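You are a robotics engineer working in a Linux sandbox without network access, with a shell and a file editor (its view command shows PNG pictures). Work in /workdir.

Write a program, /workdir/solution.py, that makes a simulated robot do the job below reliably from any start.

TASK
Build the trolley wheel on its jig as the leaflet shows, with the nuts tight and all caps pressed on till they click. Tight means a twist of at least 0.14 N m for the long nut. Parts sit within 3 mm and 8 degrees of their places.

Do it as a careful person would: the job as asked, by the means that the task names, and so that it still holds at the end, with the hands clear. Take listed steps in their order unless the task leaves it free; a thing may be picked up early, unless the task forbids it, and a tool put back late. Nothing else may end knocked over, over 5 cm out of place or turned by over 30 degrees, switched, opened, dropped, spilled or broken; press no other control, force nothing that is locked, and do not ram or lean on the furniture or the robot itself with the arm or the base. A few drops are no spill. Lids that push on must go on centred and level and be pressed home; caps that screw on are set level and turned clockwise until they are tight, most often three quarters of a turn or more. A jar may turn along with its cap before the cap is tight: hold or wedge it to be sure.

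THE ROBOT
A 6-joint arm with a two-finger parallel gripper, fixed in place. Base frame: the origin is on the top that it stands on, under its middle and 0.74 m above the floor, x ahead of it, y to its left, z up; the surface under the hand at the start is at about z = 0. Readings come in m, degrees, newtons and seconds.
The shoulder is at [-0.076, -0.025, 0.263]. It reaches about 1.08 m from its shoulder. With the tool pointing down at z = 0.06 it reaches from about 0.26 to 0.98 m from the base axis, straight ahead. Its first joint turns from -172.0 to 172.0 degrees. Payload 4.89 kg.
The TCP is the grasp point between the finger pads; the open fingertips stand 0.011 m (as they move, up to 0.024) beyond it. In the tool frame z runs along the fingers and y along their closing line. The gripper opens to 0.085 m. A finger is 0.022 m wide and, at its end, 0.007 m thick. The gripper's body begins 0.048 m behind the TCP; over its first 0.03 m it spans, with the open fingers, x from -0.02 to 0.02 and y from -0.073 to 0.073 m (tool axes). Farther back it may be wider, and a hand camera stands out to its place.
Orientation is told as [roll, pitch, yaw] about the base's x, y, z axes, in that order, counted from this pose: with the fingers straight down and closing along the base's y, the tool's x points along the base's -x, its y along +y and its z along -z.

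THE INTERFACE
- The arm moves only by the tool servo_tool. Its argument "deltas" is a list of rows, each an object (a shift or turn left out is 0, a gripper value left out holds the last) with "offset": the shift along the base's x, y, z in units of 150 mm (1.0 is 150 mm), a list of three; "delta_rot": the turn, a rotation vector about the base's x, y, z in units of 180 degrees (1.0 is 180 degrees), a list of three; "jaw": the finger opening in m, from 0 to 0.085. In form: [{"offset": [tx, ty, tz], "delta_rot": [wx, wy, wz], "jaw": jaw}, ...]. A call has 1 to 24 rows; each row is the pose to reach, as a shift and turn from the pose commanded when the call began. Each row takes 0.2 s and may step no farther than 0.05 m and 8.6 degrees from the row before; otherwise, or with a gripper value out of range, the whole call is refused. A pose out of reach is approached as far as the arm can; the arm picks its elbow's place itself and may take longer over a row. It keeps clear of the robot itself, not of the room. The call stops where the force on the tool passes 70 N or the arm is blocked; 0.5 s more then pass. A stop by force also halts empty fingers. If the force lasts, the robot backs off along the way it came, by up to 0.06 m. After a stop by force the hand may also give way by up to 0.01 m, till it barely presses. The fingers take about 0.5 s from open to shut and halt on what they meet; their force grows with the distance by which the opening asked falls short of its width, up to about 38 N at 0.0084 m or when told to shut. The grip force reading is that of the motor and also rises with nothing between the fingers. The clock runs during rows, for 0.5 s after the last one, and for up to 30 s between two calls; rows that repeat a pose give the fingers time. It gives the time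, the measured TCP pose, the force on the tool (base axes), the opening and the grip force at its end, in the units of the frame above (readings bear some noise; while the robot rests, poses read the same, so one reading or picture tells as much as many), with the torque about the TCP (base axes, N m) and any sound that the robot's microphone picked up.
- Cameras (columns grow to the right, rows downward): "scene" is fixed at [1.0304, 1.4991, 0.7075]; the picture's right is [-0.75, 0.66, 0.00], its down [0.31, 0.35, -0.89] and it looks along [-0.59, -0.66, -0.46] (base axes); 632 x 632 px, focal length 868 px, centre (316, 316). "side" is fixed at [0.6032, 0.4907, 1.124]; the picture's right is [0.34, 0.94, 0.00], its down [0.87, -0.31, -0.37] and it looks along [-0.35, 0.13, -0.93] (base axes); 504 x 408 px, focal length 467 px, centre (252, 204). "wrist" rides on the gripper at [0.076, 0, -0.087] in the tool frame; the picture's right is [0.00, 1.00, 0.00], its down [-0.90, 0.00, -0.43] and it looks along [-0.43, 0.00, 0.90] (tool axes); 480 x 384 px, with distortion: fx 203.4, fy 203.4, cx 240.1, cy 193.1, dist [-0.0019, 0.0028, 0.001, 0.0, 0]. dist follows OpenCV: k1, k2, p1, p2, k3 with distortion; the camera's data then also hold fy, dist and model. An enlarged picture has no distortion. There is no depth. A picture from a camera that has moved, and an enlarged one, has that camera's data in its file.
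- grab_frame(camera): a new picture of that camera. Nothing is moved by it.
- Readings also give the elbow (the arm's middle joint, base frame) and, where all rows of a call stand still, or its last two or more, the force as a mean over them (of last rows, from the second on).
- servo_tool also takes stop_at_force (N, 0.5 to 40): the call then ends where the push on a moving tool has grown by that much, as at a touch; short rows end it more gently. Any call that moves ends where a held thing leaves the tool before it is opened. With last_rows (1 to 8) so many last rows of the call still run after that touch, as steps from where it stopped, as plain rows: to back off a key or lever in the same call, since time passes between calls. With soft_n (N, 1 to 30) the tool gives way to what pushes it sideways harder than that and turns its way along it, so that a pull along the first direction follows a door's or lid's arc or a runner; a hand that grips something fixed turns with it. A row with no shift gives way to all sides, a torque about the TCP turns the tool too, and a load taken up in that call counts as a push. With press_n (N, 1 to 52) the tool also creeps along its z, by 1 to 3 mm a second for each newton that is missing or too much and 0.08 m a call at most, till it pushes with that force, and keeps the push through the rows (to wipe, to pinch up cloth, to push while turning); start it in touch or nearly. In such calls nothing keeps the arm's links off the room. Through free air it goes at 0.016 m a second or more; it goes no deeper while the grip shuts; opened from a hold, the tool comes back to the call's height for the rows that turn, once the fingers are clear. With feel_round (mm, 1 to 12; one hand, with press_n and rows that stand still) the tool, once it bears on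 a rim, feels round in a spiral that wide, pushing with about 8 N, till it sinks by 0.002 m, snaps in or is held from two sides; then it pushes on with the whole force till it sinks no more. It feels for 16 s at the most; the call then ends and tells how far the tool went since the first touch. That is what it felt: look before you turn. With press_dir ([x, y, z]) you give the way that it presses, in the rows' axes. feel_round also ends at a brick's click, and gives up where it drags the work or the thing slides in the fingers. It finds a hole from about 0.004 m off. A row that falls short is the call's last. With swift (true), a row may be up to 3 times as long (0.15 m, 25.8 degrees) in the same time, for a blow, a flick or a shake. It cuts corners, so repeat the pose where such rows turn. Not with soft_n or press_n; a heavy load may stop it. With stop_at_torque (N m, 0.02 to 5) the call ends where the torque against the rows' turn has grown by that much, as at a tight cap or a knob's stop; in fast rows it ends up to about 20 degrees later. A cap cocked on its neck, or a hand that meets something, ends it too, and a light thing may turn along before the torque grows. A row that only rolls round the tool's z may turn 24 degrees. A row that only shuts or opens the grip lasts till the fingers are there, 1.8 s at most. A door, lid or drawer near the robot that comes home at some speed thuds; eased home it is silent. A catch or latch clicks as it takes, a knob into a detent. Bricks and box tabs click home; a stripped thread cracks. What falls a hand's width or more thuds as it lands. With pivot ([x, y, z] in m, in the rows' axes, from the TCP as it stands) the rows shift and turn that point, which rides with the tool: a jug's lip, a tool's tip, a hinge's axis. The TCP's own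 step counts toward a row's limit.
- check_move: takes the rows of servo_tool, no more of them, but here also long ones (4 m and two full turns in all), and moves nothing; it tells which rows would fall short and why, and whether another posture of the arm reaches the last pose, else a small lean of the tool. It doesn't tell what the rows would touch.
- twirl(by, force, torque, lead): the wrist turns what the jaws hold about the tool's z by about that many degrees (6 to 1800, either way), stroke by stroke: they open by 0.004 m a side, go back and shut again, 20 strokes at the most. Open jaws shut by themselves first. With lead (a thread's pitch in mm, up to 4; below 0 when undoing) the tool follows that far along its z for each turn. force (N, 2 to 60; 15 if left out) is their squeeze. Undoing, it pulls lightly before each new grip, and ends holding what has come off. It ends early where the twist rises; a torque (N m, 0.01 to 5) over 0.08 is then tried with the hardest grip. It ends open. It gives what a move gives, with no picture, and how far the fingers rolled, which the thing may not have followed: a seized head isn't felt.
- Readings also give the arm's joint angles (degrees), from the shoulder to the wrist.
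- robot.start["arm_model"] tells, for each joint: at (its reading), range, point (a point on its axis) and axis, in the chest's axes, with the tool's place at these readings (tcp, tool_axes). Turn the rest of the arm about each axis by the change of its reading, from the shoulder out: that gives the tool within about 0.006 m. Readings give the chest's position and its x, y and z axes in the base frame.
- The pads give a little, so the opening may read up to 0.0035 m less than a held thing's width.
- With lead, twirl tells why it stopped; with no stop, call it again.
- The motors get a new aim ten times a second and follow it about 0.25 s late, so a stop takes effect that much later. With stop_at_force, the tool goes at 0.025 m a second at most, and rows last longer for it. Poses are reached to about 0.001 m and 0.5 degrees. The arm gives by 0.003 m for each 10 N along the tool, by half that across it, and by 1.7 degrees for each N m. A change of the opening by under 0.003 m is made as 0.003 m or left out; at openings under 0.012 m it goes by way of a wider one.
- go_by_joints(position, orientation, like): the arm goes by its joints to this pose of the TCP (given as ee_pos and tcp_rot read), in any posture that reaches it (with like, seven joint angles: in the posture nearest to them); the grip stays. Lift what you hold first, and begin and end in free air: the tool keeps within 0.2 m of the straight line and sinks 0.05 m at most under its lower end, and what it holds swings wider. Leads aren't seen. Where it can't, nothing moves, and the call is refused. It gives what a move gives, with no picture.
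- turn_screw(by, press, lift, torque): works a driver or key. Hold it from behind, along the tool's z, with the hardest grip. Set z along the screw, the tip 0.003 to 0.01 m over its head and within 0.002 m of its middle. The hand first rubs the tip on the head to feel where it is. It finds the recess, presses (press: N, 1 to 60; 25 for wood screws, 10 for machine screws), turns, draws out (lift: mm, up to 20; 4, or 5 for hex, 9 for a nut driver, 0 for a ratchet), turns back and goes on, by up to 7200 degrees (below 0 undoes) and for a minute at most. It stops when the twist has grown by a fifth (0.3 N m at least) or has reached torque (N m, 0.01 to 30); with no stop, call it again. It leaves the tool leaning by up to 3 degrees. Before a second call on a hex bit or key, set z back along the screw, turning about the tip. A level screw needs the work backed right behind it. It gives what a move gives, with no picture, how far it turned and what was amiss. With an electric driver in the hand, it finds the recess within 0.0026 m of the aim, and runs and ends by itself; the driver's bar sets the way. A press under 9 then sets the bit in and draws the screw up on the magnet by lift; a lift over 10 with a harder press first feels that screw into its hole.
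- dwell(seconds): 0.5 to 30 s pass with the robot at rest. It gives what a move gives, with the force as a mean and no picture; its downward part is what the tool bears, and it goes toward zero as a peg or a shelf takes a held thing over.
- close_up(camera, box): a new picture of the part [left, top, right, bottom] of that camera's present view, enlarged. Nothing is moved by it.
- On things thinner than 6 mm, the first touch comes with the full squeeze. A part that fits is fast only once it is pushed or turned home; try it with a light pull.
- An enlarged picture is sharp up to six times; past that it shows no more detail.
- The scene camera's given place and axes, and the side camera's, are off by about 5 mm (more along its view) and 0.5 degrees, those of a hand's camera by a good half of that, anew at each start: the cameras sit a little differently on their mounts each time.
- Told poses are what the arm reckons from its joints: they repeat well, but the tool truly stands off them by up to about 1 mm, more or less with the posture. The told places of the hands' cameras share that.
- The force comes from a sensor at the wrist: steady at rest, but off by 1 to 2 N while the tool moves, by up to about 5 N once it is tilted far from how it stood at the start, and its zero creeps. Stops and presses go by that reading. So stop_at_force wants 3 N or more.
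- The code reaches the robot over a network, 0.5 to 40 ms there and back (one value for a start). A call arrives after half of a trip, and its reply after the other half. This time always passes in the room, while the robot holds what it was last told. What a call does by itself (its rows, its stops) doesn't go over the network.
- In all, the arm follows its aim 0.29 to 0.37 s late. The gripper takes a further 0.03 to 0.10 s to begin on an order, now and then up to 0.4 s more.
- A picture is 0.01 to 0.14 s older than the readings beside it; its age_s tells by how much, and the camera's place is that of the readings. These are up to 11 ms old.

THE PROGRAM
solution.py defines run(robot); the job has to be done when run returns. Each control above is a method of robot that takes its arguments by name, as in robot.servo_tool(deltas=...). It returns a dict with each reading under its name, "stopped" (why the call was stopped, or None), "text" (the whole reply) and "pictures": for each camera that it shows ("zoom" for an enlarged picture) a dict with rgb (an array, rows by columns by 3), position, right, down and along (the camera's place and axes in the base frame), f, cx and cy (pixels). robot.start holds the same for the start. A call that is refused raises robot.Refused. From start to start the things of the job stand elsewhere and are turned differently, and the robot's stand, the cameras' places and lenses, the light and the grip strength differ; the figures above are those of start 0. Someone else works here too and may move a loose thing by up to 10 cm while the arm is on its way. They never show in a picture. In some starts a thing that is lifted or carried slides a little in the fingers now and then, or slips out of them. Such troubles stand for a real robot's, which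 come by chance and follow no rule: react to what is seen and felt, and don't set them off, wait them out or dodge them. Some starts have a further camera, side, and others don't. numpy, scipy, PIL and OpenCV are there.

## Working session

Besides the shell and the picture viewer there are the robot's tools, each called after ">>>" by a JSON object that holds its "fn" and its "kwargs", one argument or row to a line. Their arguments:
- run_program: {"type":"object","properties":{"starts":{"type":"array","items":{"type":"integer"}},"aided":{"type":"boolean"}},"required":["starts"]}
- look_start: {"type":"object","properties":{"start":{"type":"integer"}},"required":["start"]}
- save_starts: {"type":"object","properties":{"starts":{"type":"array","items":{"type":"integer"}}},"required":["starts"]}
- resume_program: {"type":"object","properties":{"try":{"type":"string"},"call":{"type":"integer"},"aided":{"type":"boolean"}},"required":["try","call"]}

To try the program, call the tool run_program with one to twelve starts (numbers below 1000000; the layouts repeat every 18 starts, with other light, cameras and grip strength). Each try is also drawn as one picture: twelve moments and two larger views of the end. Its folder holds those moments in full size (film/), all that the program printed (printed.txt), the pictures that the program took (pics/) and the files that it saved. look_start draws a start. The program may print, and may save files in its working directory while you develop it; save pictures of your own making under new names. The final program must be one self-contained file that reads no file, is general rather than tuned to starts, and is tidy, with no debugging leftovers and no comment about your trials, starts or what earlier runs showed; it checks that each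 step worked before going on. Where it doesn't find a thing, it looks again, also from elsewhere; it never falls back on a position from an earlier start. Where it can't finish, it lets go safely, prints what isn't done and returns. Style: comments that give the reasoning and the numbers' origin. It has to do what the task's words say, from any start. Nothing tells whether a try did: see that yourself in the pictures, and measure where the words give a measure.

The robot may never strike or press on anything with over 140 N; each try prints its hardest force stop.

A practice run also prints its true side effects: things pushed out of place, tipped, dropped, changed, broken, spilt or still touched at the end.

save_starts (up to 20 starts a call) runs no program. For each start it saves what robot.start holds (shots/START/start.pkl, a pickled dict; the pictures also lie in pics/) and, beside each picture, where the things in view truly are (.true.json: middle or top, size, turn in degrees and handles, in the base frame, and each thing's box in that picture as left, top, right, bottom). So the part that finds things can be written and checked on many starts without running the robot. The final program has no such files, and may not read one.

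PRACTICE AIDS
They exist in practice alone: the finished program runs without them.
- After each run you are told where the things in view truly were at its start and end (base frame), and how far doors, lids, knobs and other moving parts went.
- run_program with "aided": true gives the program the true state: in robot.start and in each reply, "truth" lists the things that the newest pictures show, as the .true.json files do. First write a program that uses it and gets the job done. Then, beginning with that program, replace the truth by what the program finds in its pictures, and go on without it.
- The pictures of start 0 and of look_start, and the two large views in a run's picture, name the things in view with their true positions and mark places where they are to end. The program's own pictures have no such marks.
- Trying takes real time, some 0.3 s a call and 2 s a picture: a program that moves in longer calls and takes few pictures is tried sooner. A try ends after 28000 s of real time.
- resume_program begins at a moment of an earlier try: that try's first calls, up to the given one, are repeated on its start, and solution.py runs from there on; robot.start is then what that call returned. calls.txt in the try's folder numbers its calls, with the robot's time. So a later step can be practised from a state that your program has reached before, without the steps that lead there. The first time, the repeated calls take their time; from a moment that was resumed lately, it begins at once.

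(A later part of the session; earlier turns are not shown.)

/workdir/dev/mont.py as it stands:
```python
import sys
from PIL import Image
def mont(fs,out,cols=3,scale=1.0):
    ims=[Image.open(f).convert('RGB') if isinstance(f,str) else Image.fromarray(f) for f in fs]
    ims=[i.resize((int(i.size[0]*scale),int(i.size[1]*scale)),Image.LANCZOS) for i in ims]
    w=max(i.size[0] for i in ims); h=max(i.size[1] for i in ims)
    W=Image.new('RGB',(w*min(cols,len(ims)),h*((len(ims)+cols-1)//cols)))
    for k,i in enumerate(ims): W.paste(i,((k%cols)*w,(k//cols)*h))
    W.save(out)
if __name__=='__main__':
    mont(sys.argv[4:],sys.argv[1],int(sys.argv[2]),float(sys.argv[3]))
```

```bash
cd /workdir && grep -v " scan " runs/028_start4/trace.txt | cut -c1-210 | head -150
```

```text
=== step 0 hub clock 32
  [28] inspect long nut [104.4, 539.9, 8.5] yaw -204.8 tilt 90.0 m=0.99  t=20
  [30] glance long nut [104.0, 540.3, 8.5] yaw -205.0 tilt 90.0 m=0.94  t=20
   down [ 0.2  0.3 -0.6] cost 3.0
  [31] held long nut [104.2, 540.7, 36.6] yaw 24.2 tilt 90.1 m=0.97  t=20
   held d [0.2 0.6 0.1] rot [ 0.1 -0.1  0. ] w 23.9
  [32] held long nut [180.5, 808.8, 37.3] yaw -213.4 tilt 89.9 m=0.99  t=21
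   held d [-0.1 -0.1  0.2] rot [0.  0.2 0.1] w 23.9
  [33] inspect hub [95.5, 705.7, 0.0] yaw 57.1 tilt 0.0 m=0.97  t=22
  [35] glance hub [95.5, 705.5, 0.0] yaw 57.1 tilt 0.0 m=0.88  t=22
   down [-0.4 -0.1  0.3] cost 0.0
  [36] held hub [95.7, 705.5, 27.2] yaw 57.1 tilt 0.2 m=0.87  t=22
   held d [0.2 0.4 0.4] rot [-0.  -0.2  0. ] w 39.9
  [37] held hub [200.8, 501.2, 101.3] yaw 45.4 tilt 0.3 m=0.88  t=22
   held d [-0.2 -0.1 -0.2] rot [ 0.1 -0.2  0.1] w 39.9
   insert hub short 0.8 err [0. 0. 0.] [0.5 0.6 0.2] [-0.6 -1.2 -2.8]
  [38] on hub [200.8, 501.1, 45.0] yaw 45.4 tilt 0.1 m=0.97  t=22
   on: colour 0.74 depth 0.8 off 0.4
  [40] wheel hub [200.6, 501.2, 45.5] yaw 45.4 tilt 0.0 m=0.96  t=22
=== step 1 bearing clock 153
  [41] inspect bearing [315.0, 552.2, 0.0] yaw 0.2 tilt 0.0 m=0.90  t=23
  [43] glance bearing [315.2, 552.0, 0.0] yaw 0.4 tilt 0.0 m=0.98  t=23
   down [ 0.   0.3 -0.1] cost 0.0
  [44] held bearing [314.9, 552.0, 27.4] yaw 0.4 tilt 0.2 m=0.99  t=23
   held d [0.1 0.3 0.2] rot [-0.2  0.1  0. ] w 27.3
  [45] held bearing [201.1, 500.7, 101.4] yaw 10.6 tilt 0.1 m=0.89  t=23
   held d [-0.1 -0.1 -0.1] rot [0. 0. 0.] w 27.3
  [46] wheel hub [200.7, 501.0, 45.5] yaw 45.4 tilt 0.0 m=0.93  t=23
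   insert bearing short 4.5 err [0.1 0.2 0. ] [-0.3  0.2  4.4] [ 1.1 -1.1  0. ]
  [47] held bearing [201.3, 501.3, 100.5] yaw 10.6 tilt 0.3 m=0.90  t=23
   held d [ 0.1 -0.2  0.1] rot [ 0.1  0.  -0. ] w 27.3
  [48] wheel hub [200.8, 500.8, 45.5] yaw 45.4 tilt 0.0 m=0.92  t=23
   insert bearing short 4.3 err [ 0.2 -0.1  0. ] [ 0.2 -0.1  4.3] [ 0.6 -0.3  0.4]
  [49] held bearing [200.5, 500.8, 100.8] yaw 10.6 tilt 0.3 m=0.87  t=23
   held d [0.1 0.6 0.1] rot [-0.1  0.1 -0. ] w 27.3
  [50] wheel hub [200.7, 501.3, 45.5] yaw 45.4 tilt 0.0 m=0.89  t=24
   insert bearing short 3.8 err [0.1 0.5 0. ] [-1.2 -0.   3.6] [ 0.7 -0.2 -2.7]
  [51] held bearing [202.7, 500.7, 102.1] yaw 10.6 tilt 0.1 m=0.92  t=24
   held d [ 0.2 -0.3 -0.1] rot [ 0. -0.  0.] w 27.3
  [52] wheel hub [200.5, 501.1, 45.5] yaw 45.4 tilt 0.0 m=0.90  t=24
   insert bearing short 4.5 err [-0.1  0.3  0. ] [-0.2 -1.1  4.3] [-0.9 -1.3 -1.7]
  [53] held bearing [201.4, 503.2, 102.3] yaw 10.6 tilt 0.1 m=0.92  t=24
   held d [-0.4 -0.1 -0.2] rot [ 0.1  0.1 -0. ] w 27.3
  [54] wheel hub [200.7, 501.1, 45.5] yaw 45.3 tilt 0.0 m=0.90  t=24
   insert bearing short 4.0 err [0.1 0.3 0. ] [ 0.5 -0.5  4. ] [ 0.7 -0.4 -0.3]
  [55] held bearing [199.2, 501.8, 101.3] yaw 10.7 tilt 0.1 m=0.92  t=24
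   held d [ 0.2  0.1 -0. ] rot [-0.  -0.2  0. ] w 27.3
  [56] wheel hub [200.8, 501.0, 45.5] yaw 45.4 tilt 0.0 m=0.92  t=24
   insert bearing short 4.2 err [0.2 0.2 0. ] [-0.3  0.7  4.1] [-0.7  1.9 -2.8]
  [57] held bearing [201.7, 498.7, 102.0] yaw 10.6 tilt 0.1 m=0.93  t=24
   held d [ 0.1 -0.1  0.3] rot [-0.2  0.3 -0. ] w 27.3
  [58] wheel hub [200.6, 501.1, 45.5] yaw 45.4 tilt 0.0 m=0.91  t=24
   insert bearing short 6.9 err [-0.   0.3  0. ] [-0.2  0.4  6.9] [ 0.  -1.7  0. ]
  [59] held bearing [203.1, 500.9, 100.5] yaw 10.1 tilt 0.2 m=0.88  t=25
   held d [-0.4 -0.   0. ] rot [ 0.1  0.1 -0. ] w 27.3
  [60] wheel hub [200.8, 501.1, 45.5] yaw 45.4 tilt 0.0 m=0.89  t=25
   insert bearing short 6.3 err [0.2 0.3 0. ] [-0.4 -0.4  6.3] [ 0.  -1.8 -0.1]
  [61] held bearing [201.8, 502.9, 101.2] yaw 10.1 tilt 0.3 m=0.91  t=25
   held d [ 0.3  0.2 -0.1] rot [ 0.1  0.1 -0. ] w 27.3
  [62] wheel hub [200.6, 501.2, 45.5] yaw 45.4 tilt 0.0 m=0.92  t=25
   insert bearing short 6.5 err [0.  0.4 0. ] [ 0.4 -0.1  6.5] [-0.1 -1.5 -0.4]
  [63] held bearing [199.1, 502.7, 101.2] yaw 10.1 tilt 0.5 m=0.91  t=25
   held d [-0.3 -0.2 -0. ] rot [ 0.2  0.  -0. ] w 27.3
  [64] wheel hub [200.9, 501.1, 45.5] yaw 45.4 tilt 0.0 m=0.91  t=25
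   insert bearing short 6.1 err [0.3 0.3 0. ] [0.6 0.5 6. ] [ 1.  -1.   0.2]
  [65] held bearing [198.1, 501.0, 100.7] yaw 10.1 tilt 0.5 m=0.91  t=25
   held d [0.  0.1 0.1] rot [-0.1 -0.2  0. ] w 27.3
  [66] wheel hub [200.8, 501.4, 45.5] yaw 45.4 tilt 0.0 m=0.91  t=25
   insert bearing short 3.9 err [0.2 0.6 0. ] [0.4 0.4 3.8] [ 1.1  0.9 -1.3]
  [67] held bearing [198.6, 499.2, 102.2] yaw 10.1 tilt 0.2 m=0.91  t=25
   held d [-0.   0.1 -0.1] rot [ 0.1  0.1 -0. ] w 27.3
  [68] wheel hub [200.9, 501.2, 45.5] yaw 45.4 tilt 0.0 m=0.91  t=26
   insert bearing short 4.3 err [0.3 0.4 0. ] [-1.   0.9  4. ] [-0.3  3.7 -4.6]
#### Trying again: the bearing wouldn't go on.
  [69] held bearing [69.9, 690.9, 27.4] yaw 25.1 tilt 0.7 m=0.98  t=26
   held d [ 0.2 -0.4  2.7] rot [-0.1  0.3  0. ] w 27.3
  [70] on bearing [197.9, 500.8, 85.5] yaw 45.4 tilt 0.6 m=0.19  t=26
   on: colour 0.00 depth -4.0 off 2.7
  [97] inspect bearing [155.0, 360.4, 0.0] yaw 0.2 tilt 0.0 m=0.95  t=44
  [99] glance bearing [155.3, 360.2, 0.0] yaw 0.4 tilt 0.0 m=0.88  t=44
   down [-0.1 -0.4  0.2] cost 0.7327890312689648
  [100] held bearing [155.4, 360.6, 27.3] yaw 0.4 tilt 0.1 m=0.89  t=44
   held d [-0.4 -0.4  0.9] rot [ 0.1  0.1 -0. ] w 27.3
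  [101] held bearing [200.7, 500.7, 99.8] yaw 10.2 tilt 0.5 m=0.96  t=44
   held d [0.  0.3 1.5] rot [ 0.3  0.1 -0. ] w 27.3
  [102] wheel hub [201.0, 500.9, 45.5] yaw 45.5 tilt 0.0 m=0.89  t=45
   insert bearing short 3.5 err [0.4 0.1 0. ] [-0.1  0.2  3.4] [ 0.8  0.2 -0.5]
  [103] on bearing [200.7, 501.3, 88.0] yaw 45.5 tilt 0.2 m=0.96  t=45
   on: colour 0.31 depth 0.4 off 0.5
   !! servo_tool stopped in row 2: the held thing left the tool; the commanded pose is now the measured one
   press touch 97.1 level 86.3 
  [105] wheel hub [200.7, 501.3, 45.5] yaw 45.3 tilt 0.0 m=0.90  t=45
=== step 2 spacer clock 381
  [106] inspect spacer [82.4, 491.0, 0.0] yaw 0.1 tilt 0.0 m=0.96  t=46
  [108] glance spacer [82.1, 490.9, 0.0] yaw 0.2 tilt 0.0 m=0.88  t=46
   down [1.  0.3 0.3] cost 0.0
  [109] held spacer [83.1, 490.7, 27.1] yaw 0.2 tilt 0.3 m=0.92  t=46
   held d [-0.3 -1.2  0.5] rot [0.3 0.  0. ] w 18.9
  [110] held spacer [200.8, 500.8, 101.7] yaw -9.7 tilt 0.2 m=0.82  t=46
   held d [0.1 0.4 0.2] rot [-0.1  0.1  0. ] w 18.9
  [111] wheel hub [200.7, 501.0, 45.5] yaw 45.4 tilt 0.0 m=0.88  t=46
   insert spacer short 0.5 err [0.1 0.2 0. ] [-0.4 -0.   0.3] [ 0.2 -0.6 -0.1]
  [112] on spacer [200.8, 501.0, 84.8] yaw 45.4 tilt 0.3 m=0.91  t=47
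   on: colour 0.98 depth 0.4 off 0.3
   press touch 104.0 level 86.5 
  [114] wheel hub [200.5, 500.7, 45.5] yaw 45.3 tilt 0.0 m=0.97  t=47
=== step 3 bearing clock 436
  [115] inspect bearing [70.5, 691.0, 0.0] yaw 0.2 tilt 0.0 m=0.93  t=47
  [117] glance bearing [70.5, 691.1, 0.0] yaw 0.3 tilt 0.0 m=0.93  t=47
   down [0.2 0.  0.1] cost 0.0
  [118] held bearing [70.4, 690.9, 27.6] yaw 0.3 tilt 0.2 m=1.00  t=47
   held d [-0.2  0.1  0.2] rot [-0.2  0.  -0. ] w 27.5
  [119] held bearing [200.7, 500.3, 101.0] yaw -19.8 tilt 0.1 m=0.91  t=47
   held d [ 0.  -0.1 -0. ] rot [-0.  -0.1 -0. ] w 27.5
  [120] wheel hub [200.4, 500.7, 45.5] yaw 45.4 tilt 0.0 m=0.84  t=48
   insert bearing short 4.2 err [-0.2 -0.1  0. ] [-0.6  0.   4.2] [ 0.4 -0.3 -0.2]
  [121] held bearing [199.9, 500.5, 100.9] yaw -19.8 tilt 0.2 m=0.93  t=48
   held d [-0.1  0.1  0.4] rot [-0.  -0.2  0. ] w 27.5
  [122] wheel hub [200.2, 500.6, 45.5] yaw 45.5 tilt 0.0 m=0.86  t=48
   insert bearing short 3.8 err [-0.4 -0.2  0. ] [ 0.6 -0.2  3.8] [ 1.6  0.6 -1.1]
  [123] held bearing [199.4, 500.5, 101.1] yaw -19.8 tilt 0.3 m=0.95  t=48
   held d [ 0.1 -0.2 -0.2] rot [0.1 0.1 0. ] w 27.5
  [124] wheel hub [200.4, 500.6, 45.5] yaw 45.5 tilt 0.0 m=0.84  t=48
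   insert bearing short 4.4 err [-0.2 -0.2  0. ] [-0.4 -0.2  4.4] [-0.1 -0.5 -0.7]
  [125] held bearing [202.2, 500.5, 101.4] yaw -19.8 tilt 0.3 m=0.94  t=48
   held d [0.2 0.1 0.3] rot [-0.1  0.3 -0. ] w 27.5
  [126] wheel hub [200.3, 500.5, 45.5] yaw 45.4 tilt 0.0 m=0.84  t=48
   insert bearing short 4.2 err [-0.3 -0.3  0. ] [ 0.1 -0.7  4.1] [ 0.8 -0.7  0.2]
  [127] held bearing [200.3, 502.0, 101.0] yaw -19.7 tilt 0.4 m=0.94  t=48
   held d [-0.1 -0.2 -0.1] rot [-0.1  0.2  0. ] w 27.5
  [128] wheel hub [200.5, 500.5, 45.5] yaw 45.5 tilt 0.0 m=0.83  t=49
   insert bearing short 3.9 err [-0.1 -0.3  0. ] [0.6 0.  3.8] [ 0.7 -0.4  0.4]
  [129] held bearing [199.2, 500.2, 101.7] yaw -19.7 tilt 0.4 m=0.93  t=49
   held d [0.1 0.2 0. ] rot [ 0.  -0.2  0. ] w 27.5
  [130] wheel hub [200.4, 500.6, 45.5] yaw 45.5 tilt 0.0 m=0.83  t=49
   insert bearing short 3.4 err [-0.2 -0.2  0. ] [-0.1  0.8  3.3] [ 1.2  0.  -0.6]
  [131] on bearing [199.6, 500.9, 85.9] yaw 45.5 tilt 0.4 m=0.72  t=49
   on: colour 0.36 depth -2.6 off 1.0
   !! servo_tool stopped in row 2: the held thing left the tool; the commanded pose is now the measured one
   press touch 97.2 level 90.4 
#### Trying again: the bearing didn't go all the way in.
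  [133] on bearing [200.5, 500.7, 81.3] yaw 45.5 tilt 1.3 m=0.98  t=50
   on: colour 0.30 depth 0.2 off 0.1
   !! servo_tool stopped in row 2: the held thing left the tool; the commanded pose is now the measured one
   press touch 90.7 level 86.4 
  [135] wheel hub [200.5, 500.6, 45.5] yaw 45.3 tilt 0.0 m=0.88  t=50
=== step 4 lower rim half clock 558
  [136] inspect lower rim half [65.5, 891.8, 0.0] yaw 76.9 tilt 0.0 m=0.94  t=51
  [138] glance lower rim half [65.2, 891.4, 0.0] yaw 76.9 tilt 0.0 m=0.91  t=51
   down [-0.1 -0.1  0.5] cost 0.0
```

```bash
cd /workdir && grep -v " scan " runs/028_start1/trace.txt | cut -c1-210 | head -70
```

```text
=== step 0 hub clock 31
  [28] inspect bearing [236.5, 385.0, 0.0] yaw 0.2 tilt 0.0 m=0.96  t=22
  [30] inspect long nut [141.0, 415.0, 8.5] yaw 77.3 tilt 90.0 m=0.96  t=23
  [32] glance long nut [140.9, 414.6, 8.5] yaw 77.3 tilt 90.0 m=0.94  t=23
   down [0.3 0.2 0.3] cost 3.0
  [33] held long nut [141.6, 413.9, 37.4] yaw -193.6 tilt 90.0 m=0.97  t=24
   held d [ 0.6 -0.8 -0.7] rot [ 0.2 -0.8  0.2] w 24.0
  [34] held long nut [148.9, 762.0, 37.8] yaw -260.6 tilt 90.1 m=1.00  t=24
   held d [-0.1  0.  -0.1] rot [ 0.1 -0.1  0. ] w 24.0
  [35] inspect hub [67.2, 673.0, 0.0] yaw 81.7 tilt 0.0 m=0.96  t=24
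  [37] glance hub [67.0, 672.8, 0.0] yaw 81.7 tilt 0.0 m=0.92  t=24
   down [-0.  -0.1 -0.5] cost 0.0
  [38] held hub [67.7, 672.3, 27.8] yaw 81.7 tilt 0.2 m=0.86  t=24
   held d [-0.2 -0.1  0.7] rot [ 0.  -0.1 -0. ] w 39.9
  [39] held hub [199.0, 500.0, 100.5] yaw -225.3 tilt 0.1 m=0.83  t=25
   held d [-0.  -0.3 -0.2] rot [-0.  -0.1  0.1] w 39.9
   insert hub short 0.8 err [0. 0. 0.] [-0.7 -0.2  0.2] [ 0.  -0.3 -2.5]
  [40] on hub [198.9, 499.9, 45.0] yaw 44.8 tilt 0.0 m=0.95  t=25
   on: colour 0.69 depth 0.3 off 0.7
  [42] wheel hub [199.0, 499.8, 45.5] yaw 44.8 tilt 0.0 m=0.94  t=25
=== step 1 bearing clock 175
  [43] inspect bearing [236.6, 384.5, 0.0] yaw 0.2 tilt 0.0 m=0.98  t=25
  [45] glance bearing [236.4, 384.6, 0.0] yaw 0.4 tilt 0.0 m=0.97  t=26
   down [-0.   0.3 -0. ] cost 0.0
  [46] held bearing [235.6, 384.1, 27.8] yaw 0.4 tilt 0.4 m=0.91  t=26
   held d [0.3 0.7 0.6] rot [-0.   0.4  0. ] w 27.5
   !! servo_tool stopped in row 3: the held thing left the tool; the commanded pose is now the measured one
#### Trying again: the bearing slipped out of the fingers.
  [47] on bearing [200.7, 497.1, 87.5] yaw 44.8 tilt 1.6 m=0.20  t=26
   on: colour 0.00 depth -11.1 off 3.0
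  [73] inspect bearing [235.9, 384.6, 0.0] yaw 0.2 tilt 0.0 m=0.97  t=44
  [75] inspect bearing [235.9, 384.5, 0.0] yaw 0.2 tilt 0.0 m=0.97  t=44
  [77] glance bearing [236.1, 383.8, 0.0] yaw 0.5 tilt 0.0 m=0.93  t=44
   down [0.2 0.2 0.5] cost 2.7755575615628914e-15
  [78] held bearing [235.7, 384.1, 27.1] yaw 0.5 tilt 0.5 m=0.92  t=44
   held d [-0.7  0.1  0.4] rot [-0.1  0.5  0. ] w 27.5
  [79] held bearing [199.8, 499.1, 100.8] yaw 10.8 tilt 0.1 m=0.91  t=44
   held d [-0.1  0.  -0.1] rot [-0.   0.1  0. ] w 27.5
  [80] wheel hub [198.8, 499.8, 45.5] yaw 44.8 tilt 0.0 m=0.91  t=45
   insert bearing short 4.1 err [-0.7 -0.   0. ] [ 0.2 -0.   4.1] [0.1 0.2 0.7]
  [81] held bearing [198.2, 499.9, 101.0] yaw 10.6 tilt 0.0 m=0.92  t=45
   held d [ 0.3 -0.1  0.2] rot [-0.  -0.1  0. ] w 27.5
  [82] wheel hub [199.0, 499.6, 45.5] yaw 44.8 tilt 0.0 m=0.90  t=45
   insert bearing short 4.1 err [-0.5 -0.2  0. ] [0.3 0.2 4.1] [-0.2 -0.2  0.8]
  [83] held bearing [198.3, 499.0, 101.4] yaw 10.6 tilt 0.1 m=0.92  t=45
   held d [0.2 0.1 0.1] rot [ 0.   0.1 -0. ] w 27.5
  [84] wheel hub [198.8, 499.6, 45.5] yaw 44.8 tilt 0.0 m=0.89  t=45
   insert bearing short 4.1 err [-0.7 -0.2  0. ] [-0.1 -0.1  4.1] [-0.4  0.   0.5]
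  [85] held bearing [199.9, 499.7, 101.4] yaw 10.6 tilt 0.1 m=0.92  t=45
   held d [-0.2 -0.1 -0.1] rot [-0.1 -0.1  0. ] w 27.5
  [86] wheel hub [199.0, 499.7, 45.5] yaw 44.8 tilt 0.0 m=0.93  t=45
   insert bearing short 4.1 err [-0.5 -0.2  0. ] [ 0.7 -0.6  4. ] [-0.5  0.5  0.9]
  [87] held bearing [198.5, 501.2, 101.8] yaw 10.6 tilt 0.4 m=0.91  t=45
   held d [-0.1  0.2 -0.2] rot [-0.1  0.4  0. ] w 27.5
  [88] wheel hub [198.9, 499.9, 45.5] yaw 44.8 tilt 0.0 m=0.90  t=45
   insert bearing short 4.1 err [-0.6  0.   0. ] [ 0.9 -0.   4. ] [0.5 0.6 0.8]
  [89] held bearing [196.5, 498.9, 101.7] yaw 10.7 tilt 0.1 m=0.91  t=46
   held d [ 0.4  0.1 -0. ] rot [ 0.2  0.1 -0. ] w 27.5
  [90] wheel hub [198.7, 499.8, 45.5] yaw 44.8 tilt 0.0 m=0.89  t=46
   insert bearing short 4.1 err [-0.8 -0.1  0. ] [0.2 0.4 4.1] [-0.6  0.4  0.7]
  [91] held bearing [198.5, 498.7, 101.4] yaw 10.7 tilt 0.4 m=0.93  t=46
   held d [-0.3 -0.2 -0.3] rot [-0.1 -0.2  0. ] w 27.5
  [92] wheel hub [198.9, 499.8, 45.5] yaw 44.8 tilt 0.0 m=0.90  t=46
   insert bearing short 4.7 err [-0.6 -0.   0. ] [-0.8  0.1  4.6] [-2.3  0.3 -1.3]
  [93] held bearing [201.7, 499.7, 101.6] yaw 10.6 tilt 0.4 m=0.92  t=46
   held d [ 0.1 -0.4  0.2] rot [-0.2  0.4  0. ] w 27.5
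  [94] wheel hub [199.0, 499.8, 45.5] yaw 44.8 tilt 0.0 m=0.92  t=46
   insert bearing short 4.4 err [-0.5 -0.1  0. ] [-0.1 -0.8  4.3] [-1.4 -0.3 -2. ]
  [95] held bearing [199.8, 502.0, 102.6] yaw 10.6 tilt 3.2 m=0.94  t=46
   held d [0.1 0.2 0.1] rot [-0.6  3.3  0. ] w 27.5
```

```bash
cd /workdir && grep -v " scan " runs/028_start4/trace.txt | cut -c1-210 | sed -n '150,300p'
```

```text
   down [-0.1 -0.1  0.5] cost 0.0
  [139] held lower rim half [64.3, 890.6, 27.6] yaw 77.2 tilt 0.1 m=0.93  t=51
   held d [ 0.7 -0.3 -0.1] rot [-0.   0.  -0.3] w 48.7
  [140] held lower rim half [200.9, 500.8, 113.4] yaw 45.2 tilt 0.3 m=0.91  t=51
   held d [-0.3 -0.1  0.1] rot [-0.2  0.2  0. ] w 48.7
   insert lower rim half short 0.7 err [0. 0. 0.] [-0.5  0.4 -0.2] [ 0.8 -0.3 -2.5]
  [141] on lower rim half [199.6, 500.7, 48.8] yaw 45.3 tilt 0.3 m=0.83  t=52
   on: colour 0.93 depth 0.1 off 1.0
  [143] wheel hub [200.4, 501.0, 45.5] yaw 45.3 tilt 0.0 m=0.94  t=52
=== step 5 tyre clock 601
  [144] inspect hub cap [189.3, 595.6, 0.0] yaw -0.4 tilt 0.0 m=0.89  t=53
  [146] glance hub cap [189.1, 595.5, 0.0] yaw -0.5 tilt 0.0 m=0.84  t=53
   down [-0.  -0.2  0.6] cost 0.0
  [147] held hub cap [189.0, 596.0, 27.8] yaw -0.5 tilt 0.2 m=0.81  t=53
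   held d [ 0.5  0.2 -0.6] rot [-0.3  0.1 -0. ] w 47.7
  [148] held hub cap [124.4, 715.7, 31.1] yaw 27.8 tilt 25.4 m=0.26  t=53
   held d [-0.9 -0.9  0.1] rot [  0.  -25.4   0. ] w 47.3
  [149] inspect stud cap [323.8, 478.3, 0.0] yaw 0.0 tilt 0.0 m=0.91  t=54
  [151] glance stud cap [323.2, 478.2, 0.0] yaw 0.1 tilt 0.0 m=0.99  t=54
   down [ 0.4  0.1 -0.7] cost 0.0
  [152] held stud cap [323.1, 477.5, 30.9] yaw 3.5 tilt 31.6 m=0.74  t=54
   held d [ 4.9 -0.7 -1.3] rot [  0.9 -31.6   0.2] w 16.8
  [153] held stud cap [110.5, 810.4, 35.9] yaw -0.0 tilt 0.3 m=0.75  t=54
   held d [ 0.   0.1 -0.8] rot [ 0.1 -0.2  0.1] w 16.8
  [154] inspect long nut [86.2, 378.7, 8.5] yaw 24.6 tilt 90.0 m=0.99  t=55
  [156] glance long nut [86.0, 378.8, 8.5] yaw 24.6 tilt 90.0 m=1.00  t=55
   down [-0.6  0.1 -0.2] cost 0.0
  [157] held long nut [85.6, 378.1, 36.2] yaw 77.5 tilt 89.8 m=1.00  t=55
   held d [ 0.5 -0.4  0.2] rot [-0.2 -0.2  0.1] w 19.5
  [158] held long nut [59.8, 658.8, 38.3] yaw -97.5 tilt 90.0 m=1.00  t=55
   held d [-0.2 -0.6 -0.2] rot [ 0.  0. -0.] w 19.5
  [159] inspect long nut [321.5, 409.9, 8.5] yaw -4.3 tilt 90.0 m=0.91  t=56
  [161] glance long nut [321.2, 409.6, 8.5] yaw -4.4 tilt 90.0 m=0.98  t=56
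   down [ 0.3 -0.3 -0.1] cost 0.0
  [162] held long nut [321.5, 409.2, 36.8] yaw -163.8 tilt 90.3 m=0.93  t=56
   held d [-0.1 -0.9 -0.1] rot [-0.1 -0.4 -0.5] w 19.5
  [163] held long nut [350.9, 323.2, 38.3] yaw -258.7 tilt 90.1 m=1.00  t=56
   held d [ 0.5  0.3 -0.1] rot [ 0. -0.  0.] w 19.5
  [164] inspect tyre [242.4, 173.5, 0.0] yaw 0.1 tilt 0.0 m=0.89  t=56
  [166] glance tyre [242.5, 173.5, 0.0] yaw 0.1 tilt 0.0 m=0.69  t=57
   down [0.8 0.1 0.2] cost 3.94272044619678
  [167] held tyre [285.9, 193.0, 28.5] yaw -0.0 tilt 0.6 m=0.65  t=57
   held d [0.6 0.  0.6] rot [-0.6 -0.4 -0. ] w 43.3
  [168] held tyre [200.0, 500.7, 115.8] yaw 40.0 tilt 0.5 m=0.64  t=57
   held d [ 0.4  0.2 -0.3] rot [0.3 0.2 0. ] w 43.3
   insert tyre short 0.7 err [0. 0. 0.] [0.5 0.2 0.4] [ 1.  -0.1 -4.3]
  [169] on tyre [200.7, 501.5, 42.9] yaw 45.3 tilt 0.2 m=0.94  t=57
   on: colour 0.88 depth -0.6 off 0.7
  [171] wheel hub [200.3, 500.5, 45.5] yaw 45.5 tilt 0.0 m=0.96  t=58
=== step 6 upper rim half clock 802
  [172] inspect upper rim half [276.4, 912.3, 0.0] yaw 39.8 tilt 0.0 m=0.95  t=58
  [174] inspect upper rim half [268.5, 882.4, 0.0] yaw 40.3 tilt 0.0 m=0.95  t=59
  [176] glance upper rim half [268.0, 881.9, 0.0] yaw 40.5 tilt 0.0 m=0.92  t=59
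   down [0.1 0.5 0.7] cost 1.1085353369905808
  [177] held upper rim half [267.2, 880.9, 27.0] yaw 40.4 tilt 0.7 m=0.96  t=59
   held d [0.6 0.2 0.1] rot [ 0.1 -0.5  0.1] w 57.1
  [178] held upper rim half [201.0, 501.4, 114.2] yaw 45.1 tilt 0.3 m=0.91  t=59
   held d [-0.   0.1 -0.2] rot [-0.   0.1  0.1] w 57.1
   insert upper rim half short 18.7 err [0. 0. 0.] [  0.4 -14.6  11.7] [  3.4 -51.5  10.8]
   !! servo_tool stopped in row 2: the force on the tool passed its limit at 76 N (the readings are from after the stop); the commanded pose is now the measured one
#### Trying again: the arm didn't get to [0.202 0.455 0.135]: stopped in row 2: the force on the tool passed its limit at 76 N (the readings are from after the stop); the commanded pose is now the measured one.
  [179] on upper rim half [200.6, 501.4, 66.6] yaw 44.5 tilt 0.7 m=0.88  t=60
   on: colour 1.00 depth -0.0 off 0.6
  [181] wheel hub [200.4, 501.3, 45.5] yaw 45.5 tilt 0.0 m=0.97  t=60
=== step 7 washer clock 874
  [182] inspect washer [223.5, 653.6, 17.0] yaw 0.0 tilt 0.0 m=1.00  t=60
  [184] glance washer [223.0, 653.3, 17.0] yaw 0.1 tilt 0.0 m=1.00  t=61
   down [ 0.8  0.1 -1.7] cost 2.0
  [185] held washer [223.7, 653.0, 44.6] yaw 0.1 tilt 0.7 m=0.99  t=61
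   held d [-0.3 -0.5 -0.1] rot [-0.1  0.2  0. ] w 22.1
  [186] held washer [231.7, 532.5, 115.2] yaw 0.1 tilt 0.3 m=0.97  t=61
   held d [ 0.1  0.2 -0.1] rot [ 0.1 -0.1 -0. ] w 22.1
  [187] wheel hub [200.4, 501.3, 45.5] yaw 45.4 tilt 0.0 m=0.96  t=61
   insert washer short 0.4 err [-0.2  0.5  0. ] [-0.3 -0.1 -0.3] [ 0.8 -0.8  0.1]
  [188] on washer [231.7, 532.8, 69.5] yaw 45.4 tilt 0.1 m=0.93  t=61
   on: colour 0.86 depth 0.3 off 0.7
  [190] wheel hub [200.4, 501.3, 45.5] yaw 45.4 tilt 0.0 m=0.94  t=62
=== step 8 washer clock 921
  [191] inspect washer [271.7, 653.6, 17.0] yaw 0.1 tilt 0.0 m=0.98  t=62
  [193] glance washer [271.8, 653.4, 17.0] yaw 0.1 tilt 0.0 m=0.98  t=62
   down [ 0.2  0.  -1.7] cost 2.0
  [194] held washer [272.2, 653.4, 44.9] yaw 0.1 tilt 0.3 m=0.98  t=62
   held d [ 0.1 -0.5  0.3] rot [ 0.3  0.  -0. ] w 22.1
  [195] held washer [169.5, 469.1, 114.6] yaw -49.8 tilt 0.3 m=1.00  t=63
   held d [-0.3 -0.  -0.2] rot [-0.1  0.2  0. ] w 22.1
  [196] wheel hub [200.7, 501.5, 45.5] yaw 45.4 tilt 0.0 m=0.79  t=63
   insert washer short 30.9 err [0.1 0.7 0. ] [ 0.4  0.  30.9] [ 1.1 -0.5 -0.2]
  [197] held washer [168.8, 469.6, 115.5] yaw -50.1 tilt 8.0 m=0.99  t=63
   held d [0.4 0.4 0.1] rot [ 0.2  8.  -0. ] w 22.1
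  [198] wheel hub [200.5, 501.5, 45.5] yaw 45.4 tilt 0.0 m=0.84  t=63
   insert washer short 0.3 err [-0.1  0.7  0. ] [-0.2 -0.2  0.1] [ 0.3 -1.   0.5]
  [199] on washer [170.1, 469.6, 69.0] yaw 45.4 tilt 0.2 m=0.92  t=64
   on: colour 0.91 depth 0.6 off 0.4
  [201] wheel hub [200.5, 501.6, 45.5] yaw 45.4 tilt 0.0 m=0.96  t=64
=== step 9 washer clock 972
  [202] inspect washer [319.8, 653.7, 17.0] yaw 0.0 tilt 0.0 m=0.98  t=64
  [204] glance washer [320.2, 653.6, 17.0] yaw 0.1 tilt 0.0 m=1.00  t=64
   down [ 0.7  0.2 -0. ] cost 0.0
  [205] held washer [319.7, 653.5, 44.6] yaw 0.1 tilt 0.4 m=0.93  t=64
   held d [-0.4 -0.3  0.3] rot [ 0.1  0.4 -0. ] w 22.1
  [206] held washer [169.0, 532.0, 115.6] yaw -39.6 tilt 0.2 m=0.94  t=65
   held d [-0.3  0.1 -1. ] rot [-0.2 -0.1  0. ] w 21.2
  [207] wheel hub [200.5, 501.4, 45.5] yaw 45.5 tilt 0.0 m=0.95  t=65
   insert washer short 0.3 err [-0.1  0.6  0. ] [-0.1 -0.1 -0.3] [ 1.3 -1.   0. ]
  [208] on washer [169.2, 532.5, 69.5] yaw 45.5 tilt 0.3 m=0.93  t=65
   on: colour 0.75 depth 0.1 off 0.9
  [210] wheel hub [200.6, 501.3, 45.5] yaw 45.4 tilt 0.0 m=0.94  t=65
=== step 10 washer clock 1017
  [211] inspect washer [367.8, 653.6, 17.0] yaw 0.0 tilt 0.0 m=0.98  t=66
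  [213] glance washer [368.0, 653.8, 17.0] yaw 0.1 tilt 0.0 m=0.99  t=66
   down [-0.1  0.1 -0.4] cost 0.0
  [214] held washer [367.3, 653.8, 44.6] yaw 0.1 tilt 0.2 m=0.97  t=66
   held d [-0.6 -0.3  0.7] rot [-0.1  0.1  0. ] w 22.1
  [215] held washer [232.1, 469.9, 115.6] yaw -39.7 tilt 0.2 m=0.89  t=66
   held d [-0.6 -0.2 -1.1] rot [-0.  -0.2  0. ] w 20.4
  [216] wheel hub [200.5, 501.5, 45.5] yaw 45.4 tilt 0.0 m=0.71  t=66
   insert washer short 0.6 err [-0.1  0.7  0. ] [-0.1 -0.1 -0.6] [ 0.2 -0.9  0. ]
  [217] on washer [232.3, 469.8, 68.8] yaw 45.4 tilt 0.1 m=0.95  t=67
   on: colour 0.73 depth 1.3 off 0.4
  [219] wheel hub [200.4, 501.3, 45.5] yaw 45.4 tilt 0.0 m=0.92  t=67
=== step 11 long nut clock 1063
  [220] inspect long nut [358.0, 558.7, 8.5] yaw -197.4 tilt 90.0 m=0.91  t=68
#### tion.py", line 1614, in run
    job.mount(index)
    ~~~~~~~~~^^^^^^^
  File "solution.py", line 1663, in _m
    note(f'=== step {i} {STEPS[i][0].name} clock {_T[0]:.0f}'); _mount(self,i)
                                                                ~~~~~~^^^^^^^^
  File "solution.py", line 1584, in mount
    self.hands.fetch(shape)
    ~~~~~~~~~~~~~~~~^^^^^^^
  File "solution.py", line 1358, in fetch
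    options = grasps(thing) if not thing.lying else standing_grasps(thing) * (abs(tilt_of(thing.pose) - 90) < 8)
                                                    ~~~~~~~~~~~~~~~~~~~~~~~^~~~~~~~~~~~~~~~~~~~~~~~~~~~~~~~~~~~~
TypeError: can't multiply sequence by non-int of type 'numpy.bool'
```

```bash
cd /workdir && grep -v " scan " runs/028_start1/trace.txt | cut -c1-210 | sed -n '78,125p' | grep -v wheel; echo; grep -v " scan " runs/028_start6/trace.txt | cut -c1-210 | grep -v "wheel\|held \|insert" | head -60
```

```text
   held d [ 0.   0.1 -0.3] rot [ 0.3  0.1 -0. ] w 27.2
   insert bearing short 4.0 err [-0.7 -0.   0. ] [0.7 1.2 3.8] [ 3.6  5.1 -6.2]
  [101] held bearing [197.7, 498.5, 101.5] yaw 10.4 tilt 0.5 m=0.86  t=47
   held d [-0.1 -0.1  0. ] rot [ 0.5 -0.2 -0.1] w 27.2
   insert bearing short 4.1 err [-0.7 -0.   0. ] [-0.4  1.   3.9] [-0.4  1.9 -1.3]
#### Trying again: the bearing wouldn't go on.
  [103] held bearing [69.5, 690.3, 30.0] yaw 25.4 tilt 0.5 m=0.98  t=47
   held d [-0.1  0.1 -0. ] rot [ 0.4 -0.  -0.1] w 27.2
  [104] on bearing [201.0, 499.3, 76.5] yaw 44.8 tilt 1.5 m=0.18  t=48
   on: colour 0.00 depth 0.8 off 1.5
  [129] inspect bearing [71.0, 468.4, 0.0] yaw 0.2 tilt 0.0 m=0.98  t=65
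  [131] glance bearing [70.3, 473.8, 0.0] yaw 0.2 tilt 0.0 m=0.06  t=65
#### Trying again: the bearing has moved.
  [132] on bearing [197.2, 502.2, 85.2] yaw 44.8 tilt 1.6 m=0.19  t=66
   on: colour 0.00 depth 0.3 off 3.3
  [157] inspect bearing [22.4, 496.4, 0.0] yaw 0.2 tilt 0.0 m=0.96  t=83
  [159] glance bearing [22.2, 496.1, 0.0] yaw 0.4 tilt 0.0 m=0.98  t=83
   down [-0.   0.4 -0.2] cost 5.0
#### Trying again: the fingers shut to 0.0000 m, not on the bearing.
  [160] on bearing [197.4, 502.0, 85.1] yaw 44.8 tilt 0.3 m=0.20  t=84
   on: colour 0.00 depth -1.0 off 3.0
  [185] inspect bearing [10.8, 497.5, 0.0] yaw 0.2 tilt 0.0 m=0.96  t=100
  [187] glance bearing [10.6, 497.2, 0.0] yaw 0.4 tilt 0.0 m=0.97  t=100
   down [-0.1 -0.1  0.1] cost 5.0
#### Trying again: the fingers shut to 0.0000 m, not on the bearing.
  [188] on bearing [196.9, 502.2, 84.8] yaw 44.8 tilt 0.1 m=0.20  t=101
   on: colour 0.00 depth -0.9 off 3.5
  [213] inspect bearing [0.4, 498.9, 0.0] yaw 0.2 tilt 0.0 m=0.96  t=117
#### Trying again: the fingers can't get at the bearing.
  [215] on bearing [197.0, 502.7, 87.0] yaw 44.8 tilt 0.0 m=0.21  t=117
   on: colour 0.00 depth -6.7 off 3.8
  [240] inspect bearing [0.4, 498.9, 0.0] yaw 0.2 tilt 0.0 m=0.96  t=134
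#### Trying again: the fingers can't get at the bearing.
  [242] on bearing [197.9, 501.2, 80.5] yaw 44.8 tilt 1.3 m=0.21  t=135
   on: colour 0.00 depth -2.0 off 2.1
  [267] inspect bearing [0.3, 498.9, 0.0] yaw 0.2 tilt 0.0 m=0.96  t=151
#### Trying again: the fingers can't get at the bearing.
#### Traceback (most recent call last):
  File "solution.py", line 1669, in run
    try: _run(robot); print('finished')
         ~~~~^^^^^^^
  File "solution.py", line 1614, in run
    job.mount(index)
    ~~~~~~~~~^^^^^^^
  File "solution.py", line 1663, in _m
    note(f'=== step {i} {STEPS[i][0].name} clock {_T[0]:.0f}'); _mount(self,i)

=== step 0 hub clock 31
  [34] inspect bearing [213.4, 396.0, 0.0] yaw 0.2 tilt 0.0 m=0.92  t=22
  [36] inspect long nut [229.6, 594.5, 8.5] yaw -210.1 tilt 90.0 m=0.90  t=23
  [38] glance long nut [229.4, 594.1, 8.5] yaw -210.0 tilt 90.0 m=0.99  t=23
   down [-0.   0.1 -0.2] cost 2.0
  [41] inspect hub [62.8, 654.3, 0.0] yaw 68.8 tilt 0.0 m=0.94  t=24
  [43] glance hub [62.5, 653.9, 0.0] yaw 68.8 tilt 0.0 m=0.85  t=24
   down [ 0.2  0.5 -0.4] cost 0.0
  [46] on hub [200.3, 500.5, 45.0] yaw 45.0 tilt 0.0 m=0.94  t=24
   on: colour 0.87 depth 0.3 off 0.3
=== step 1 bearing clock 174
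  [49] inspect bearing [213.2, 395.9, 0.0] yaw 0.2 tilt 0.0 m=0.93  t=25
  [51] glance bearing [213.2, 395.4, 0.0] yaw 0.5 tilt 0.0 m=0.91  t=25
   down [0.2 0.2 0.1] cost 0.0
#### Trying again: the bearing wouldn't go on.
  [78] on bearing [199.9, 499.7, 79.8] yaw 45.1 tilt 1.0 m=0.21  t=29
   on: colour 0.00 depth 1.2 off 0.6
  [110] inspect bearing [71.1, 690.3, 0.0] yaw 0.2 tilt 0.0 m=0.95  t=46
  [112] glance bearing [71.0, 689.8, 0.0] yaw 0.4 tilt 0.0 m=0.95  t=46
   down [ 0.3  0.2 -0. ] cost 0.0
  [116] on bearing [200.2, 500.5, 87.7] yaw 45.0 tilt 0.2 m=0.96  t=46
   on: colour 0.30 depth 0.6 off 0.4
   press touch 97.3 level 86.0 
=== step 2 spacer clock 409
  [119] inspect spacer [311.4, 385.5, 0.0] yaw 0.2 tilt 0.0 m=0.95  t=47
  [121] glance spacer [311.0, 385.1, 0.0] yaw 0.3 tilt 0.0 m=0.97  t=47
   down [ 0.2  0.  -0.2] cost 0.0
  [125] on spacer [199.9, 500.4, 84.2] yaw 44.9 tilt 0.1 m=0.92  t=48
   on: colour 0.98 depth 1.0 off 0.3
   press touch 103.8 level 86.4 
=== step 3 bearing clock 471
  [128] inspect bearing [392.6, 363.4, -0.0] yaw 0.2 tilt 0.0 m=0.94  t=49
  [130] glance bearing [392.2, 362.9, -0.0] yaw 0.4 tilt 0.0 m=0.91  t=49
   down [0.3 0.5 0.5] cost 0.0
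#### Trying again: the bearing wouldn't go on.
  [157] on bearing [201.3, 499.0, 80.5] yaw 45.0 tilt 0.6 m=0.38  t=53
   on: colour 0.20 depth 3.2 off 1.6
  [186] inspect bearing [70.9, 690.3, 0.0] yaw 0.2 tilt 0.0 m=0.93  t=67
  [188] glance bearing [70.8, 689.7, 0.0] yaw 0.4 tilt 0.0 m=0.93  t=67
   down [0.1 0.5 0.1] cost 0.0
#### Trying again: the bearing wouldn't go on.
  [215] on bearing [198.8, 498.2, 77.0] yaw 45.0 tilt 4.1 m=0.39  t=71
   on: colour 0.19 depth 0.7 off 2.5
  [244] inspect bearing [70.7, 690.3, 0.0] yaw 0.2 tilt 0.0 m=0.93  t=85
  [246] glance bearing [70.2, 690.1, 0.0] yaw 0.4 tilt 0.0 m=0.94  t=85
   down [ 0.3 -0.3  0.1] cost 0.0
#### Trying again: the bearing slipped out of the fingers.
  [270] on bearing [199.9, 498.5, 80.1] yaw 45.0 tilt 1.0 m=0.38  t=88
   on: colour 0.14 depth 7.6 off 1.7
  [299] inspect bearing [182.3, 424.5, 0.0] yaw 0.2 tilt 0.0 m=0.92  t=102
  [301] glance bearing [182.1, 423.9, 0.0] yaw 0.3 tilt 0.0 m=0.87  t=103
   down [0.1 0.2 0.3] cost 4.166666666666667
#### Trying again: the fingers shut to 0.0000 m, not on the bearing.
  [302] on bearing [199.0, 498.0, 80.6] yaw 45.0 tilt 1.9 m=0.37  t=103
   on: colour 0.09 depth -2.2 off 2.5
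  [332] inspect bearing [184.4, 426.1, 0.0] yaw 0.2 tilt 0.0 m=0.91  t=118
  [334] glance bearing [184.3, 425.8, 0.0] yaw 0.3 tilt 0.0 m=0.88  t=118
   down [-0.   0.3  0.4] cost 4.166666666666667
   !! servo_tool stopped in row 1: the force on the tool passed its limit at 87 N (the readings are from after the stop); the commanded pose is now the measured one
#### Trying again: the fingers shut to 0.0000 m, not on the bearing.
```

```bash
cd /workdir && python3 dev/mont.py tmp/a.png 4 0.8 runs/028_start4/v{147,148,152,153,176,177,178,179}.jpg && python3 dev/mont.py tmp/b.png 4 0.8 runs/028_start1/v{157,159,185,187}.jpg runs/028_start6/v{299,301,332,334}.jpg; grep -n "t=8[3-6]\|^7[0-2][0-9]" runs/028_start4/calls.txt | head -5; head -3 runs/028_start4/calls.txt
```

```text
700:700 868.1 s servo_tool
701:701 868.2 s check_move
702:702 870.9 s servo_tool
703:703 870.9 s close_up
704:704 870.9 s check_move
1 0.0 s grab_frame
2 1.1 s servo_tool
3 1.1 s grab_frame
```

View /workdir/tmp/a.png

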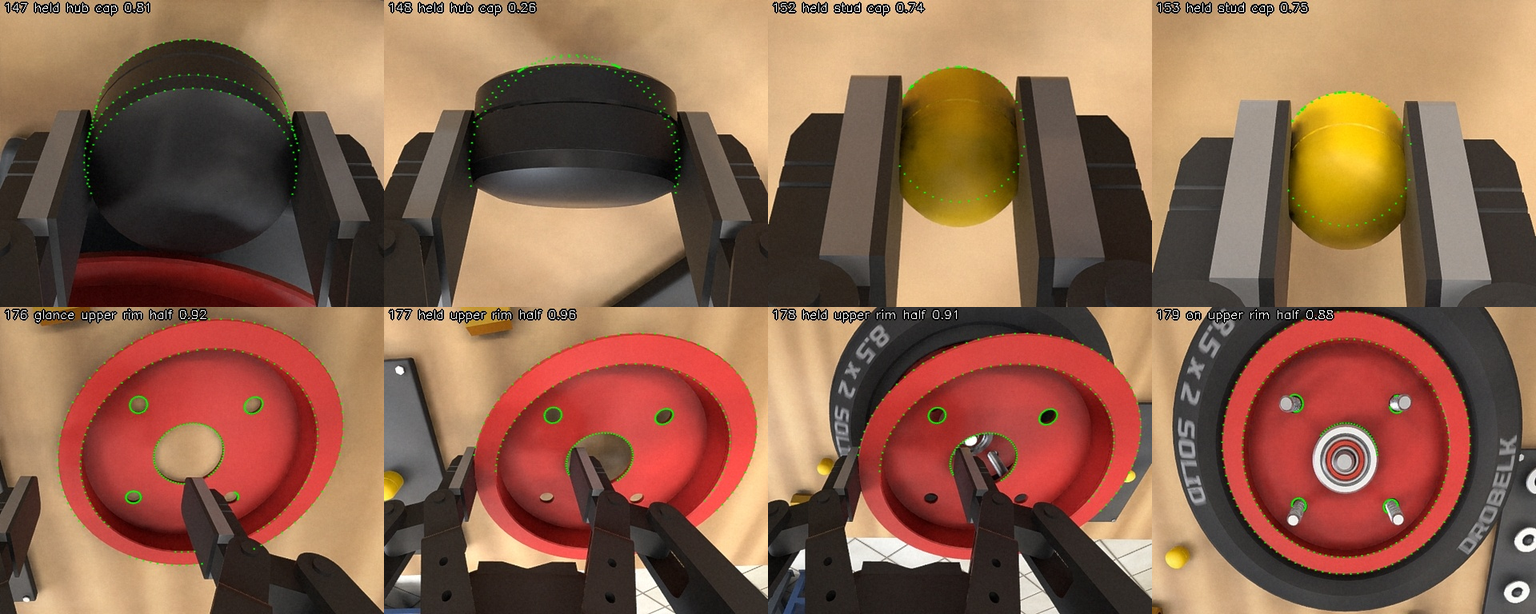

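View /workdir/tmp/b.png

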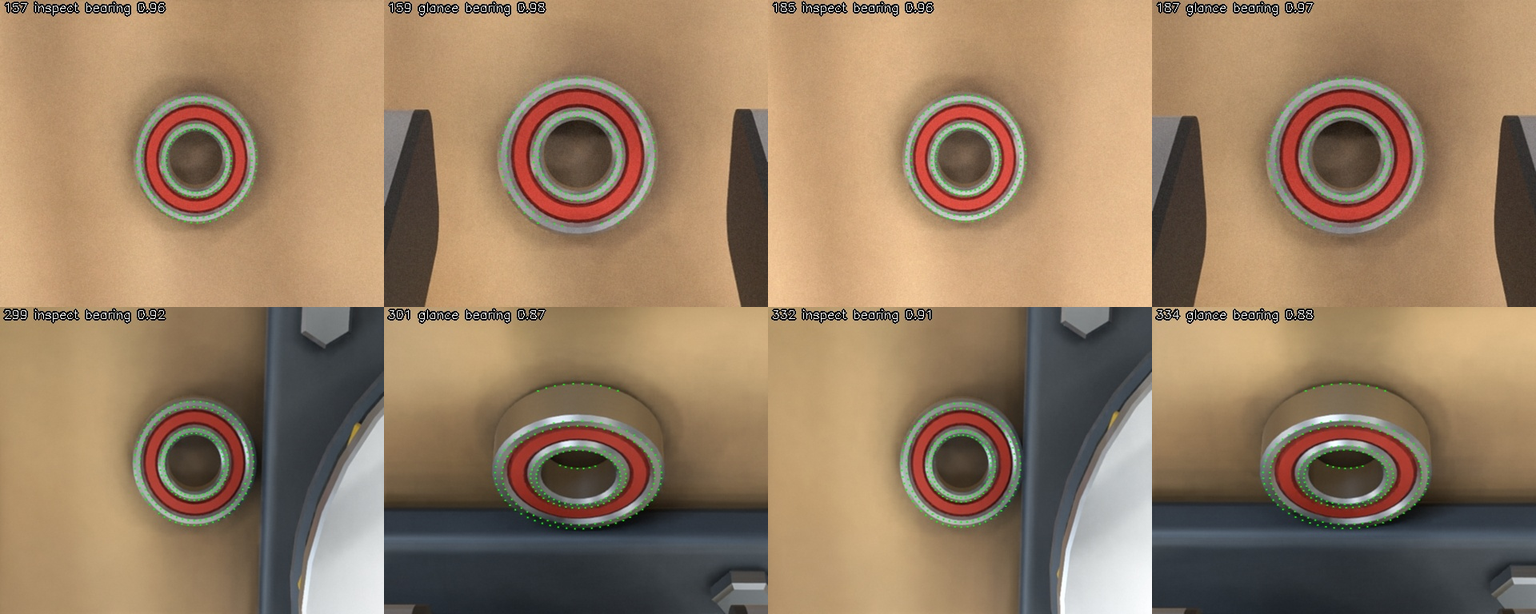

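```bash
cd /workdir && sed -n '680,700p' runs/028_start4/calls.txt | tr '\n' ';'; ls runs/028_start4 | grep -v "^v"; ls runs/028_start4/film; cat dev/hooks2.py; sed -n 1,40p dev/lib.py
```

```text
680 840.4 s servo_tool;681 841.6 s servo_tool;682 844.3 s servo_tool;683 845.3 s servo_tool;684 847.1 s servo_tool;685 848.3 s servo_tool;686 848.3 s close_up;687 848.4 s check_move;688 853.9 s servo_tool;689 855.1 s servo_tool;690 855.1 s close_up;691 856.0 s servo_tool;692 857.3 s servo_tool;693 858.5 s servo_tool;694 859.8 s servo_tool;695 861.1 s servo_tool;696 862.6 s servo_tool;697 863.7 s servo_tool;698 865.6 s servo_tool;699 866.8 s servo_tool;700 868.1 s servo_tool;calls.txt
film
film.png
pics
printed.txt
solution.py
trace.txt
00_0s.png
01_37s.png
02_83s.png
03_128s.png
04_179s.png
05_249s.png
06_351s.png
07_489s.png
08_673s.png
09_791s.png
10_929s.png
11_1073s.png
def fix_start(robot):
    if 'arm_model' not in robot.start:
        robot.start['arm_model']=_MODEL
_MODEL={'at': [100.45, -3.35, 0.0, 109.02, 105.61, 89.97, 100.52], 'range': [[-170.0, 170.0], [-95.0, 112.0], [0.0, 0.0], [2.0, 164.0], [-66.0, 273.0], [-170.0, 170.0], [-175.0, 175.0]], 'point': [[0.06, 0.0, 0.0], [-0.0757, -0.025, 0.0], [-0.0757, -0.025, 0.0], [0.0576, -0.0257, 0.4243], [-0.0108, 0.3455, 0.3185], [-0.1357, 0.3225, 0.3185], [-0.1539, 0.4207, 0.2184]], 'axis': [[0.0, 0.0, 1.0], [-0.9834, -0.1813, 0.0], [0.0, 0.0, 0.0], [-0.9834, -0.1813, 0.0], [0.9834, 0.1813, 0.0], [0.1813, -0.9834, 0.0009], [-0.0003, -0.001, -1.0]], 'slides': [False, False, False, False, False, False, False], 'tcp': [-0.1539, 0.4206, 0.0763], 'tool_axes': [[-1.0, 0.0013, 0.0003], [0.0013, 1.0, -0.001], [-0.0003, -0.001, -1.0]]}
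M7=np.array([-0.00021049086688739927, -0.0027523661779358796, 0.005761122754907669, -0.003191533710535475, -0.0016904787396352077, -0.007673141066441327])
def brief(a,tag=''):
    r=a.reply; print(tag,np.round(np.array(r['ee_pos'])*1e3,1).tolist(),r['tcp_rot'],r['wrist_force'],r['stopped'] and r['stopped'][:60])
import glob,pickle,sys
_src=''.join(open(f).read() for f in sorted(glob.glob('/workdir/src/*.py')))
exec(compile(_src,'src','exec'))
from mont import mont
def overlay(view,shape,pose,others=(),scale=1,im=None,col=(0,255,0)):
    if im is None: im=cv2.resize(view.rgb,None,fx=scale,fy=scale,interpolation=cv2.INTER_CUBIC)
    if pose is None: return im
    _,px,_=view.visible_edges(shape,pose,others)
    for u,v in (px+.5)*scale-.5: cv2.circle(im,(int(round(u*16)),int(round(v*16))),10,col,-1,cv2.LINE_AA,4)
    return im
np.set_printoptions(suppress=True,linewidth=200,precision=3)
```

View /workdir/runs/028_start4/film.png

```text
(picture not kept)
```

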